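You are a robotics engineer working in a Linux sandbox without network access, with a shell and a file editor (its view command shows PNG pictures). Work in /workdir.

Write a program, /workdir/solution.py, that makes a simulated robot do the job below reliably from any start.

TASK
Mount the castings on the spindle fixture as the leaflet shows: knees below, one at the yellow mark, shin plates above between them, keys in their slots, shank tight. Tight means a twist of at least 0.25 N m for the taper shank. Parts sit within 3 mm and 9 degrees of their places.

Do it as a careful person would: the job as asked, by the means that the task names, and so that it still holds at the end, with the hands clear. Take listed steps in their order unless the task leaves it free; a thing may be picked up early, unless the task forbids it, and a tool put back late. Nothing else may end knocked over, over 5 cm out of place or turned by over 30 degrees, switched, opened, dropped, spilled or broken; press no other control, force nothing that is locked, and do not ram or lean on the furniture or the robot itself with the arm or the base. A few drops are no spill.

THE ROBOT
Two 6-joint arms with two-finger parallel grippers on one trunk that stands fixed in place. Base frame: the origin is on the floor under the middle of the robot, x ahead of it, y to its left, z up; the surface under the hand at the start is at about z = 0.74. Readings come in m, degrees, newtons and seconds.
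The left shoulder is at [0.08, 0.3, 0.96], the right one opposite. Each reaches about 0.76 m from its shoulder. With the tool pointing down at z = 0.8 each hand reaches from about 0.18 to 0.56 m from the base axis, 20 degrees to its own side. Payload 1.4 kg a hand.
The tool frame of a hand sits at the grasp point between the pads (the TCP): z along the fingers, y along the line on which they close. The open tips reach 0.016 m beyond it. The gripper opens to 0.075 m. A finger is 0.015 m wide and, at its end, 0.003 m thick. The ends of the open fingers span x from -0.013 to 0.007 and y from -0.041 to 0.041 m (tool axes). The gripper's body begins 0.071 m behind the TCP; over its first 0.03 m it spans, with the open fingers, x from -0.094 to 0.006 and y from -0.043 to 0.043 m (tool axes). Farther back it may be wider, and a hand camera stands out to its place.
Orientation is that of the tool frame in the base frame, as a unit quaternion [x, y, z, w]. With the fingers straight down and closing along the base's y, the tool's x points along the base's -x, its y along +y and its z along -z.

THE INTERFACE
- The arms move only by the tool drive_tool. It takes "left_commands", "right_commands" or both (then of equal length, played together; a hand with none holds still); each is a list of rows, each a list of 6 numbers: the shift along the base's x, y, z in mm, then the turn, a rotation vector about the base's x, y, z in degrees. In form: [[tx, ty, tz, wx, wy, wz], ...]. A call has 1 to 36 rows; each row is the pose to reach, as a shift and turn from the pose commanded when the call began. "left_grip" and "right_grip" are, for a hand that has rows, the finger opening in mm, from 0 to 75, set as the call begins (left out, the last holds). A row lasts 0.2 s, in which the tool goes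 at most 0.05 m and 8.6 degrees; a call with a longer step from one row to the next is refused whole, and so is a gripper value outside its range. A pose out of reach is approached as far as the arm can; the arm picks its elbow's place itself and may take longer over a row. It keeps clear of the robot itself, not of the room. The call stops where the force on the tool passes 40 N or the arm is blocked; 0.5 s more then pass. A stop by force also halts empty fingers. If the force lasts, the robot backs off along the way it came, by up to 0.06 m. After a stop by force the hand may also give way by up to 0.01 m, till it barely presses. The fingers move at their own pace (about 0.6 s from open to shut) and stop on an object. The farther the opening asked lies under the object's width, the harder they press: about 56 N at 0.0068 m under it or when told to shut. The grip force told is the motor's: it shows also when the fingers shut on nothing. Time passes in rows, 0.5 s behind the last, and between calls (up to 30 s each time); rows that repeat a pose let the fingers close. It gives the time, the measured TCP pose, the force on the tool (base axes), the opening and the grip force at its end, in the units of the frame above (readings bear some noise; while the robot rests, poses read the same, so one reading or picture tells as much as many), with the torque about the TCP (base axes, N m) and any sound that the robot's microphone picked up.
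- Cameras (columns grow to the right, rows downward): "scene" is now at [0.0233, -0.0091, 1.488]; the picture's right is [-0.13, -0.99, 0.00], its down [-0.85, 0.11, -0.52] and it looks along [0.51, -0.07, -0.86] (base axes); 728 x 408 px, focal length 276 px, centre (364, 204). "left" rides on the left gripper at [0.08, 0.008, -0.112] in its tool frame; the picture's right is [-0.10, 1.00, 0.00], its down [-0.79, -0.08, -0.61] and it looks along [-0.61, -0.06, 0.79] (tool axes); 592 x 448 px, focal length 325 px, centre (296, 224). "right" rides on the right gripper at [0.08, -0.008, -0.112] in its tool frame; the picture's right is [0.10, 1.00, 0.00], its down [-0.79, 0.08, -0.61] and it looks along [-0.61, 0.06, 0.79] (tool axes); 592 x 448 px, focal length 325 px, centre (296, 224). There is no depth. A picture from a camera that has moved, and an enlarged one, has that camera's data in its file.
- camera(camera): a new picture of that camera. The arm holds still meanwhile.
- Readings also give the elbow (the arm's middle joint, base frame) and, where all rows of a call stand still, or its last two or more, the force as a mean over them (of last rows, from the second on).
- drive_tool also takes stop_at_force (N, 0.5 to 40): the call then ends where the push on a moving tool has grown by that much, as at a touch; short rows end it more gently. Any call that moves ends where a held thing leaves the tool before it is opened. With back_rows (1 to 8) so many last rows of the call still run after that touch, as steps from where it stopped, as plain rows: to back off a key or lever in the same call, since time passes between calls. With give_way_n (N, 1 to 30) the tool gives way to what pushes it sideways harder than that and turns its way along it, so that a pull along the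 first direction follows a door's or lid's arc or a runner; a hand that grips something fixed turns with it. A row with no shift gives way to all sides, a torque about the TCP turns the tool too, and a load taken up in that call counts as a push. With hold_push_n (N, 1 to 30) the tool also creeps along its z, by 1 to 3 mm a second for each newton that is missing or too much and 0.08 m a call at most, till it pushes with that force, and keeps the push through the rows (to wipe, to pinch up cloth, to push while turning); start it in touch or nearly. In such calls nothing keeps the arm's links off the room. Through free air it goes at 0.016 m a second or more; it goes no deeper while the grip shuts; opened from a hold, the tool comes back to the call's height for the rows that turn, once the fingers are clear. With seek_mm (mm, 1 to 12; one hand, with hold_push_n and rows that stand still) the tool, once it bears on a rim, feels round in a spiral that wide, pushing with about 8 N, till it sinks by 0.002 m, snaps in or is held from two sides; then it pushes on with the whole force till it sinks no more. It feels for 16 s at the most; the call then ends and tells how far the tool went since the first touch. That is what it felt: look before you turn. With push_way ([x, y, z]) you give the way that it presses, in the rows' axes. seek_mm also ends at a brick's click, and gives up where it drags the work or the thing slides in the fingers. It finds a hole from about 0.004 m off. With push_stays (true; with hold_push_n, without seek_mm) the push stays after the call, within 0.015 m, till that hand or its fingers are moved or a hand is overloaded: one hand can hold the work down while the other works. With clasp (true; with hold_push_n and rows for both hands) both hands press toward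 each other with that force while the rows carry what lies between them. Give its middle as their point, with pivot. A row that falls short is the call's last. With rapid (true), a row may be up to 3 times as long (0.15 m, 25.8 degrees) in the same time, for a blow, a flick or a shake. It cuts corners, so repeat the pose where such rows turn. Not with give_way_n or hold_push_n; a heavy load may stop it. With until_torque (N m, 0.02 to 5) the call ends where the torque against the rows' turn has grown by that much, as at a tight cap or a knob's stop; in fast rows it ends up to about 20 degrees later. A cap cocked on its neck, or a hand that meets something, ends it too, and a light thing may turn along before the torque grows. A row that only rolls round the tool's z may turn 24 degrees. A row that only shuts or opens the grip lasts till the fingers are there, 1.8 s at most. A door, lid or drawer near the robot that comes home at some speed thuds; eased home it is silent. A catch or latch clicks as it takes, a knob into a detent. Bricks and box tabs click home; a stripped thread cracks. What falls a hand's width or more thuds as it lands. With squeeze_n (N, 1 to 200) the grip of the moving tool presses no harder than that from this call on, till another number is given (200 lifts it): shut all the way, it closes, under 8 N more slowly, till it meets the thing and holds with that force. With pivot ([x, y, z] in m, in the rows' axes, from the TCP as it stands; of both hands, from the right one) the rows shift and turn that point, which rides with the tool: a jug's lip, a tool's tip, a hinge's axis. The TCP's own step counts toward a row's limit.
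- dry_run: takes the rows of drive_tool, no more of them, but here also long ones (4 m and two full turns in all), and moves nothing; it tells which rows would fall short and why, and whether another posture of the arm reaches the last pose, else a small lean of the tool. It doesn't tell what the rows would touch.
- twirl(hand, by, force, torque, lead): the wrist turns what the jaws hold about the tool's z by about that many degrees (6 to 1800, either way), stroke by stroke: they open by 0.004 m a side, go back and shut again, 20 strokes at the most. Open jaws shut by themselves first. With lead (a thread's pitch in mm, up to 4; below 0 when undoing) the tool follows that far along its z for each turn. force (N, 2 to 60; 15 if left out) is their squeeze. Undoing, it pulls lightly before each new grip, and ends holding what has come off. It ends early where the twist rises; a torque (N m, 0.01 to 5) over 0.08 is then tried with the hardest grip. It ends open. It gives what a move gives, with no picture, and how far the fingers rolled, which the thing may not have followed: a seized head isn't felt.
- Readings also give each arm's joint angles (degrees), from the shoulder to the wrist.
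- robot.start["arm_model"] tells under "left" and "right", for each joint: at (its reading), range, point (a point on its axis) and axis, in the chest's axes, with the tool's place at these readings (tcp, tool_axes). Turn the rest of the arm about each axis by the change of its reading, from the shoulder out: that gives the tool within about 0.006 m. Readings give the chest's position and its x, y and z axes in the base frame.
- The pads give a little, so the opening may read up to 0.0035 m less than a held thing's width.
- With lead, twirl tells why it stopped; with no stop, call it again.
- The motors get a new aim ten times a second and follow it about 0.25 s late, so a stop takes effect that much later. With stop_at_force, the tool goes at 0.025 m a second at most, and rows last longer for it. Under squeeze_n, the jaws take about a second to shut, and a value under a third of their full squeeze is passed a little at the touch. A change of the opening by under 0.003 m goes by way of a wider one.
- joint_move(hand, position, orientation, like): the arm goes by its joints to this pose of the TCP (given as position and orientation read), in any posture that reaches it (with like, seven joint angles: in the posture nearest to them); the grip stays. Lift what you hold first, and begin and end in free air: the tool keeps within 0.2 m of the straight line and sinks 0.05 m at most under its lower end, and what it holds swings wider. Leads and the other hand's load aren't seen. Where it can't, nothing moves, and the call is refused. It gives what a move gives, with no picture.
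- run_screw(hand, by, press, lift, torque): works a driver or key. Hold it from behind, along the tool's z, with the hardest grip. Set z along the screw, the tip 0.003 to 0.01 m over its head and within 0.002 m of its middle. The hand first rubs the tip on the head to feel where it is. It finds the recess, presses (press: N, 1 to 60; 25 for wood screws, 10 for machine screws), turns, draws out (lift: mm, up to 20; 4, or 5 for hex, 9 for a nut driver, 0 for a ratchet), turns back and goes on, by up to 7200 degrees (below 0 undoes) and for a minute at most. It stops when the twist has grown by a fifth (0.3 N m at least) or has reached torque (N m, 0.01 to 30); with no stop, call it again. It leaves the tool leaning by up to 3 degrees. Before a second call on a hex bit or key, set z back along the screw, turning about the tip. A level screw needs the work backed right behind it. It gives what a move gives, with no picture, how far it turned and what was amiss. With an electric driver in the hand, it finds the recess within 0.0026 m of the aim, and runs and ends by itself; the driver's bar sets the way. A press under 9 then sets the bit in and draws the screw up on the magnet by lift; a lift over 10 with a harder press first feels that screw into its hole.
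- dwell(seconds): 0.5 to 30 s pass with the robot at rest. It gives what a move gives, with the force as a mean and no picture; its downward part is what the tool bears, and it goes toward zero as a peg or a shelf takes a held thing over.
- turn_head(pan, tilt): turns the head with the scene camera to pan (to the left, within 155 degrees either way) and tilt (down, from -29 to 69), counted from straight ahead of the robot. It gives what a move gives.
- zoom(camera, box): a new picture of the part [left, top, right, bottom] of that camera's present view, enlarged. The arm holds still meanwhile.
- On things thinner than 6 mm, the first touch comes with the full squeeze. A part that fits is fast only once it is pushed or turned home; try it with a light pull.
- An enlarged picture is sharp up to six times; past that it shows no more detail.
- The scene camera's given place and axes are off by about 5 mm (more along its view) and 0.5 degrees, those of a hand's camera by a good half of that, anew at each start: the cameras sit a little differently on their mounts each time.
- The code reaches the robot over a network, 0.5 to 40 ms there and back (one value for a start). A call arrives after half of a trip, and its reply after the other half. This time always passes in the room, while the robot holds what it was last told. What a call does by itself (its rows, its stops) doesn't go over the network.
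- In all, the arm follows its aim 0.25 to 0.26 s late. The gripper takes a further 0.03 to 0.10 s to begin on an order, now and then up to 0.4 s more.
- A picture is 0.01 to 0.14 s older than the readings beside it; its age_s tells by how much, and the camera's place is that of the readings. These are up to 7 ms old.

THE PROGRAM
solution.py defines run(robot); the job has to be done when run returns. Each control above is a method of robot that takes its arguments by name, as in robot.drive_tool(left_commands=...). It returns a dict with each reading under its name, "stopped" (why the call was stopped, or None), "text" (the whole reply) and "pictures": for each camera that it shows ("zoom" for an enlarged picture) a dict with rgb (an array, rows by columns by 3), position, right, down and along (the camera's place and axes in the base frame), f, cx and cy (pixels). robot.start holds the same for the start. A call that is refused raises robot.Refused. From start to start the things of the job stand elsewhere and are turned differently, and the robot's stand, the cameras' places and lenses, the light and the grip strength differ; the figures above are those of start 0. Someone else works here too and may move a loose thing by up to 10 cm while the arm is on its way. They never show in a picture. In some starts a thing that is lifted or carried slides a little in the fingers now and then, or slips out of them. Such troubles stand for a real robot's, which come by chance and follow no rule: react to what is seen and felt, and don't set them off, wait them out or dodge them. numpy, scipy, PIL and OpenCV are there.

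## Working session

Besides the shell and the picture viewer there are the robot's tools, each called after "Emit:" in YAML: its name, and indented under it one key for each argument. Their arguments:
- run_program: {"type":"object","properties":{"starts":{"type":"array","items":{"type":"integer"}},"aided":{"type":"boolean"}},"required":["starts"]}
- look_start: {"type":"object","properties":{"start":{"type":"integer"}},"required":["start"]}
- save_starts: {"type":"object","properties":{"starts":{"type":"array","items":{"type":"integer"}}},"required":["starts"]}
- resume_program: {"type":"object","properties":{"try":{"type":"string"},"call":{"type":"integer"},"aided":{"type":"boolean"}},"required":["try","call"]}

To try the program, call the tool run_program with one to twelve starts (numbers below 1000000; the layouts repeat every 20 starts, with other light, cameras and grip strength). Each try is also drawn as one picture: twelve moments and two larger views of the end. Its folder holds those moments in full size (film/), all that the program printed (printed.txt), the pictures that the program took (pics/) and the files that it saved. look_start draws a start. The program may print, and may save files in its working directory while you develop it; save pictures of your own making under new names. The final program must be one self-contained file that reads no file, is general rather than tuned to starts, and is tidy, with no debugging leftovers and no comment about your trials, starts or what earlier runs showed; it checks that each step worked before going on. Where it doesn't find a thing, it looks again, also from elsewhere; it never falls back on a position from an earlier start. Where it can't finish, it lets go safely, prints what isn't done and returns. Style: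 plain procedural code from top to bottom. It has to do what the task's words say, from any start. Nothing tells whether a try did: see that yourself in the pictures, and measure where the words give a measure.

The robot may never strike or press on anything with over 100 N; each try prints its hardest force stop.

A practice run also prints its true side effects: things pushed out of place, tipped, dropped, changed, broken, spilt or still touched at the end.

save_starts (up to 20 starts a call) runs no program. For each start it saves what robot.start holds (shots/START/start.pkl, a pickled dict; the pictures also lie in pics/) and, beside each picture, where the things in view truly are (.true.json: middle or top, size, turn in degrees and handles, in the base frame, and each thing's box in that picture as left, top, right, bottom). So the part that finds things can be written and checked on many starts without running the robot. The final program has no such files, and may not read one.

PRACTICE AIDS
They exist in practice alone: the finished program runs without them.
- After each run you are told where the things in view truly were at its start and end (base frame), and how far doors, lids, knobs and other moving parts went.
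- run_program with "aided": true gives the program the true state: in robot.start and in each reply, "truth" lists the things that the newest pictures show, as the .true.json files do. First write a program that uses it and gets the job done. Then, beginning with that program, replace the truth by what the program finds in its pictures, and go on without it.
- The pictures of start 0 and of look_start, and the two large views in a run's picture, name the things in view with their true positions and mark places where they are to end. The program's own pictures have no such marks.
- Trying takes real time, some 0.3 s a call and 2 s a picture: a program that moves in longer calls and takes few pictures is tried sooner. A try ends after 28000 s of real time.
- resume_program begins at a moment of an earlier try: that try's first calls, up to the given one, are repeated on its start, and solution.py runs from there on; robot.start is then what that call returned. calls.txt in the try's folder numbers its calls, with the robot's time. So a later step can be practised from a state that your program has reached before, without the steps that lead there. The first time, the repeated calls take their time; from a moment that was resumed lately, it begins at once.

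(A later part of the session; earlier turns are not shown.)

```bash
cd /workdir && python3 - <<'E'
import glob,os,re
from PIL import Image, ImageDraw
d='runs/044_start68165'
T={int(l.split()[0]):float(l.split()[1]) for l in open(d+'/calls.txt') if l[0].isdigit()}
fs=sorted(glob.glob(d+'/pics/*.png')+glob.glob(d+'/pics/*.jpg'),key=lambda f:int(re.match(r'\d+',os.path.basename(f)).group()))
print(len(fs),fs[:2],fs[-2:])
n=lambda f:int(re.match(r'\d+',os.path.basename(f)).group())
late=fs[int(len(fs)*.42):]
pick=[late[int(i*(len(late)-1)/47)] for i in range(48)]
S=Image.new('RGB',(8*220,6*190))
for i,f in enumerate(pick):
    c=Image.open(f).convert('RGB').resize((220,190))
    ImageDraw.Draw(c).text((3,3),os.path.basename(f),fill=(255,255,0))
    S.paste(c,((i%8)*220,(i//8)*190))
S.save('tmp/late_68165.png')
E
```

```text
672 ['runs/044_start68165/pics/000_scene.png', 'runs/044_start68165/pics/000_left.png'] ['runs/044_start68165/pics/1566_zoom.png', 'runs/044_start68165/pics/1567_zoom.png']
```

View /workdir/tmp/late_68165.png

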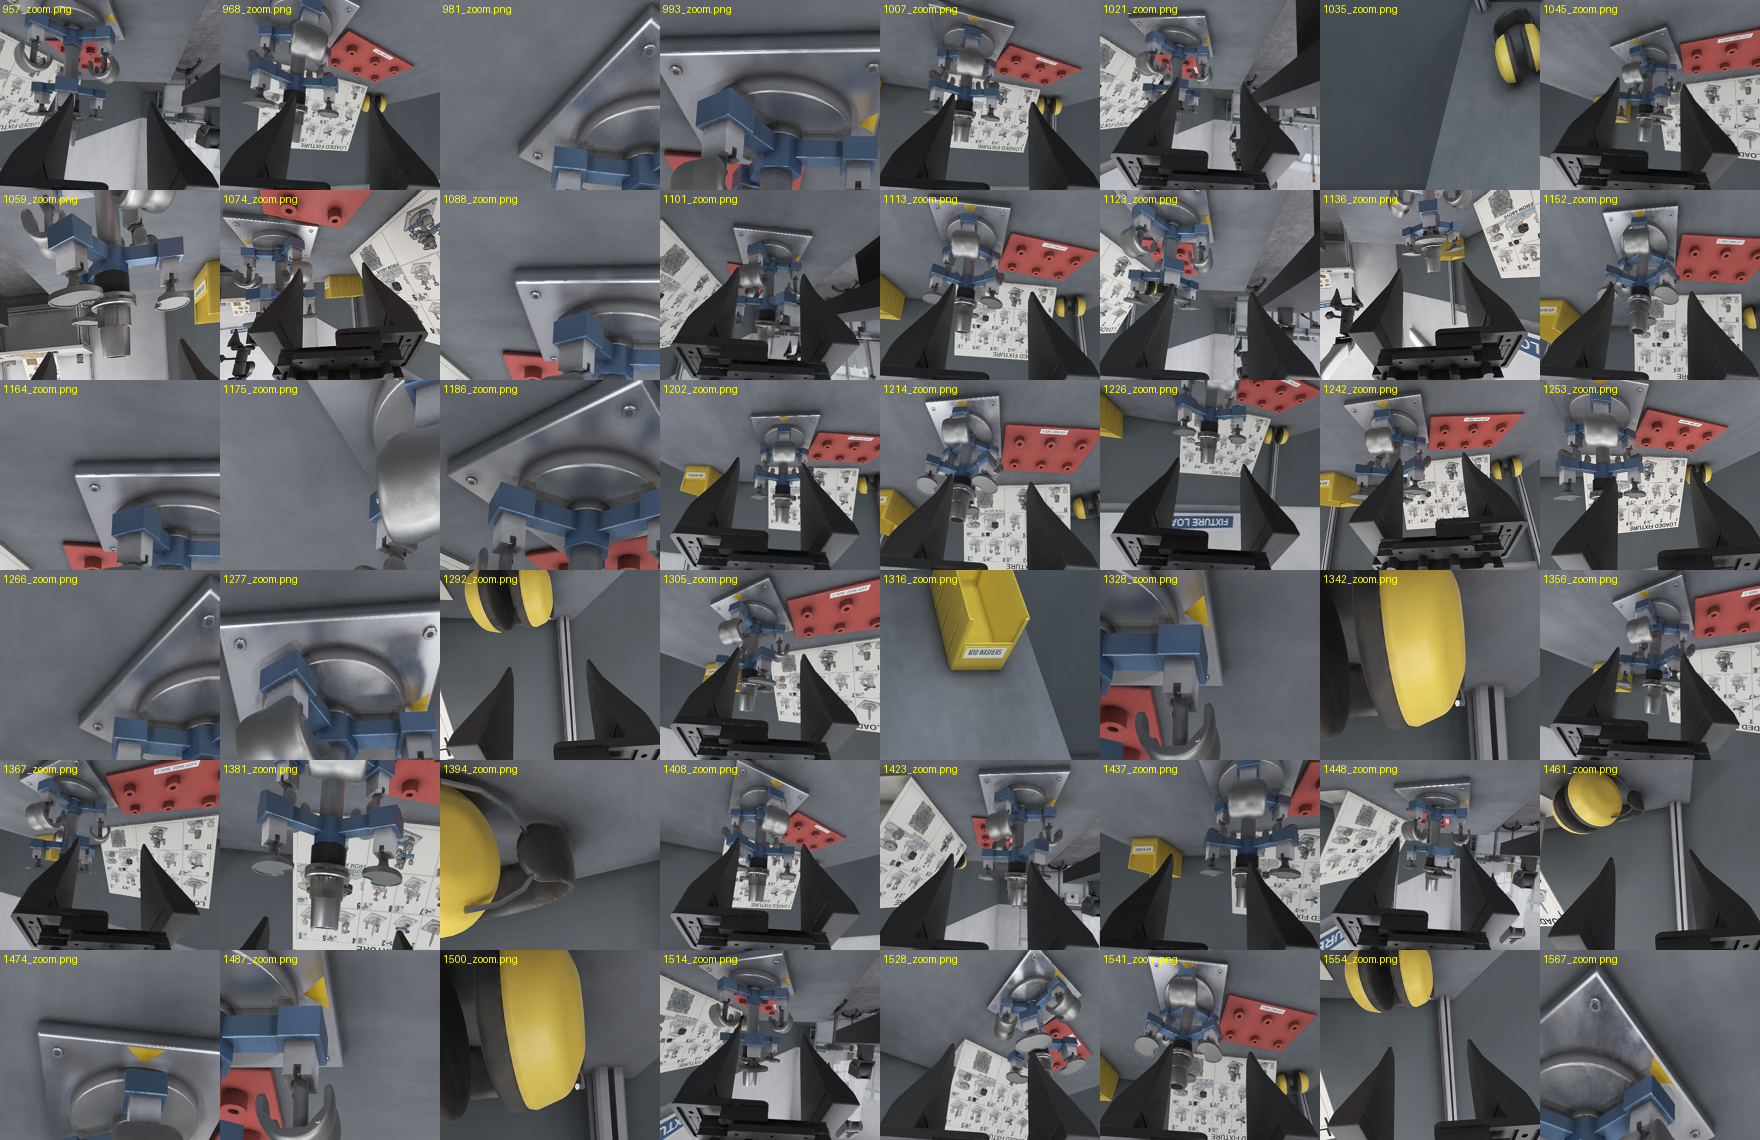

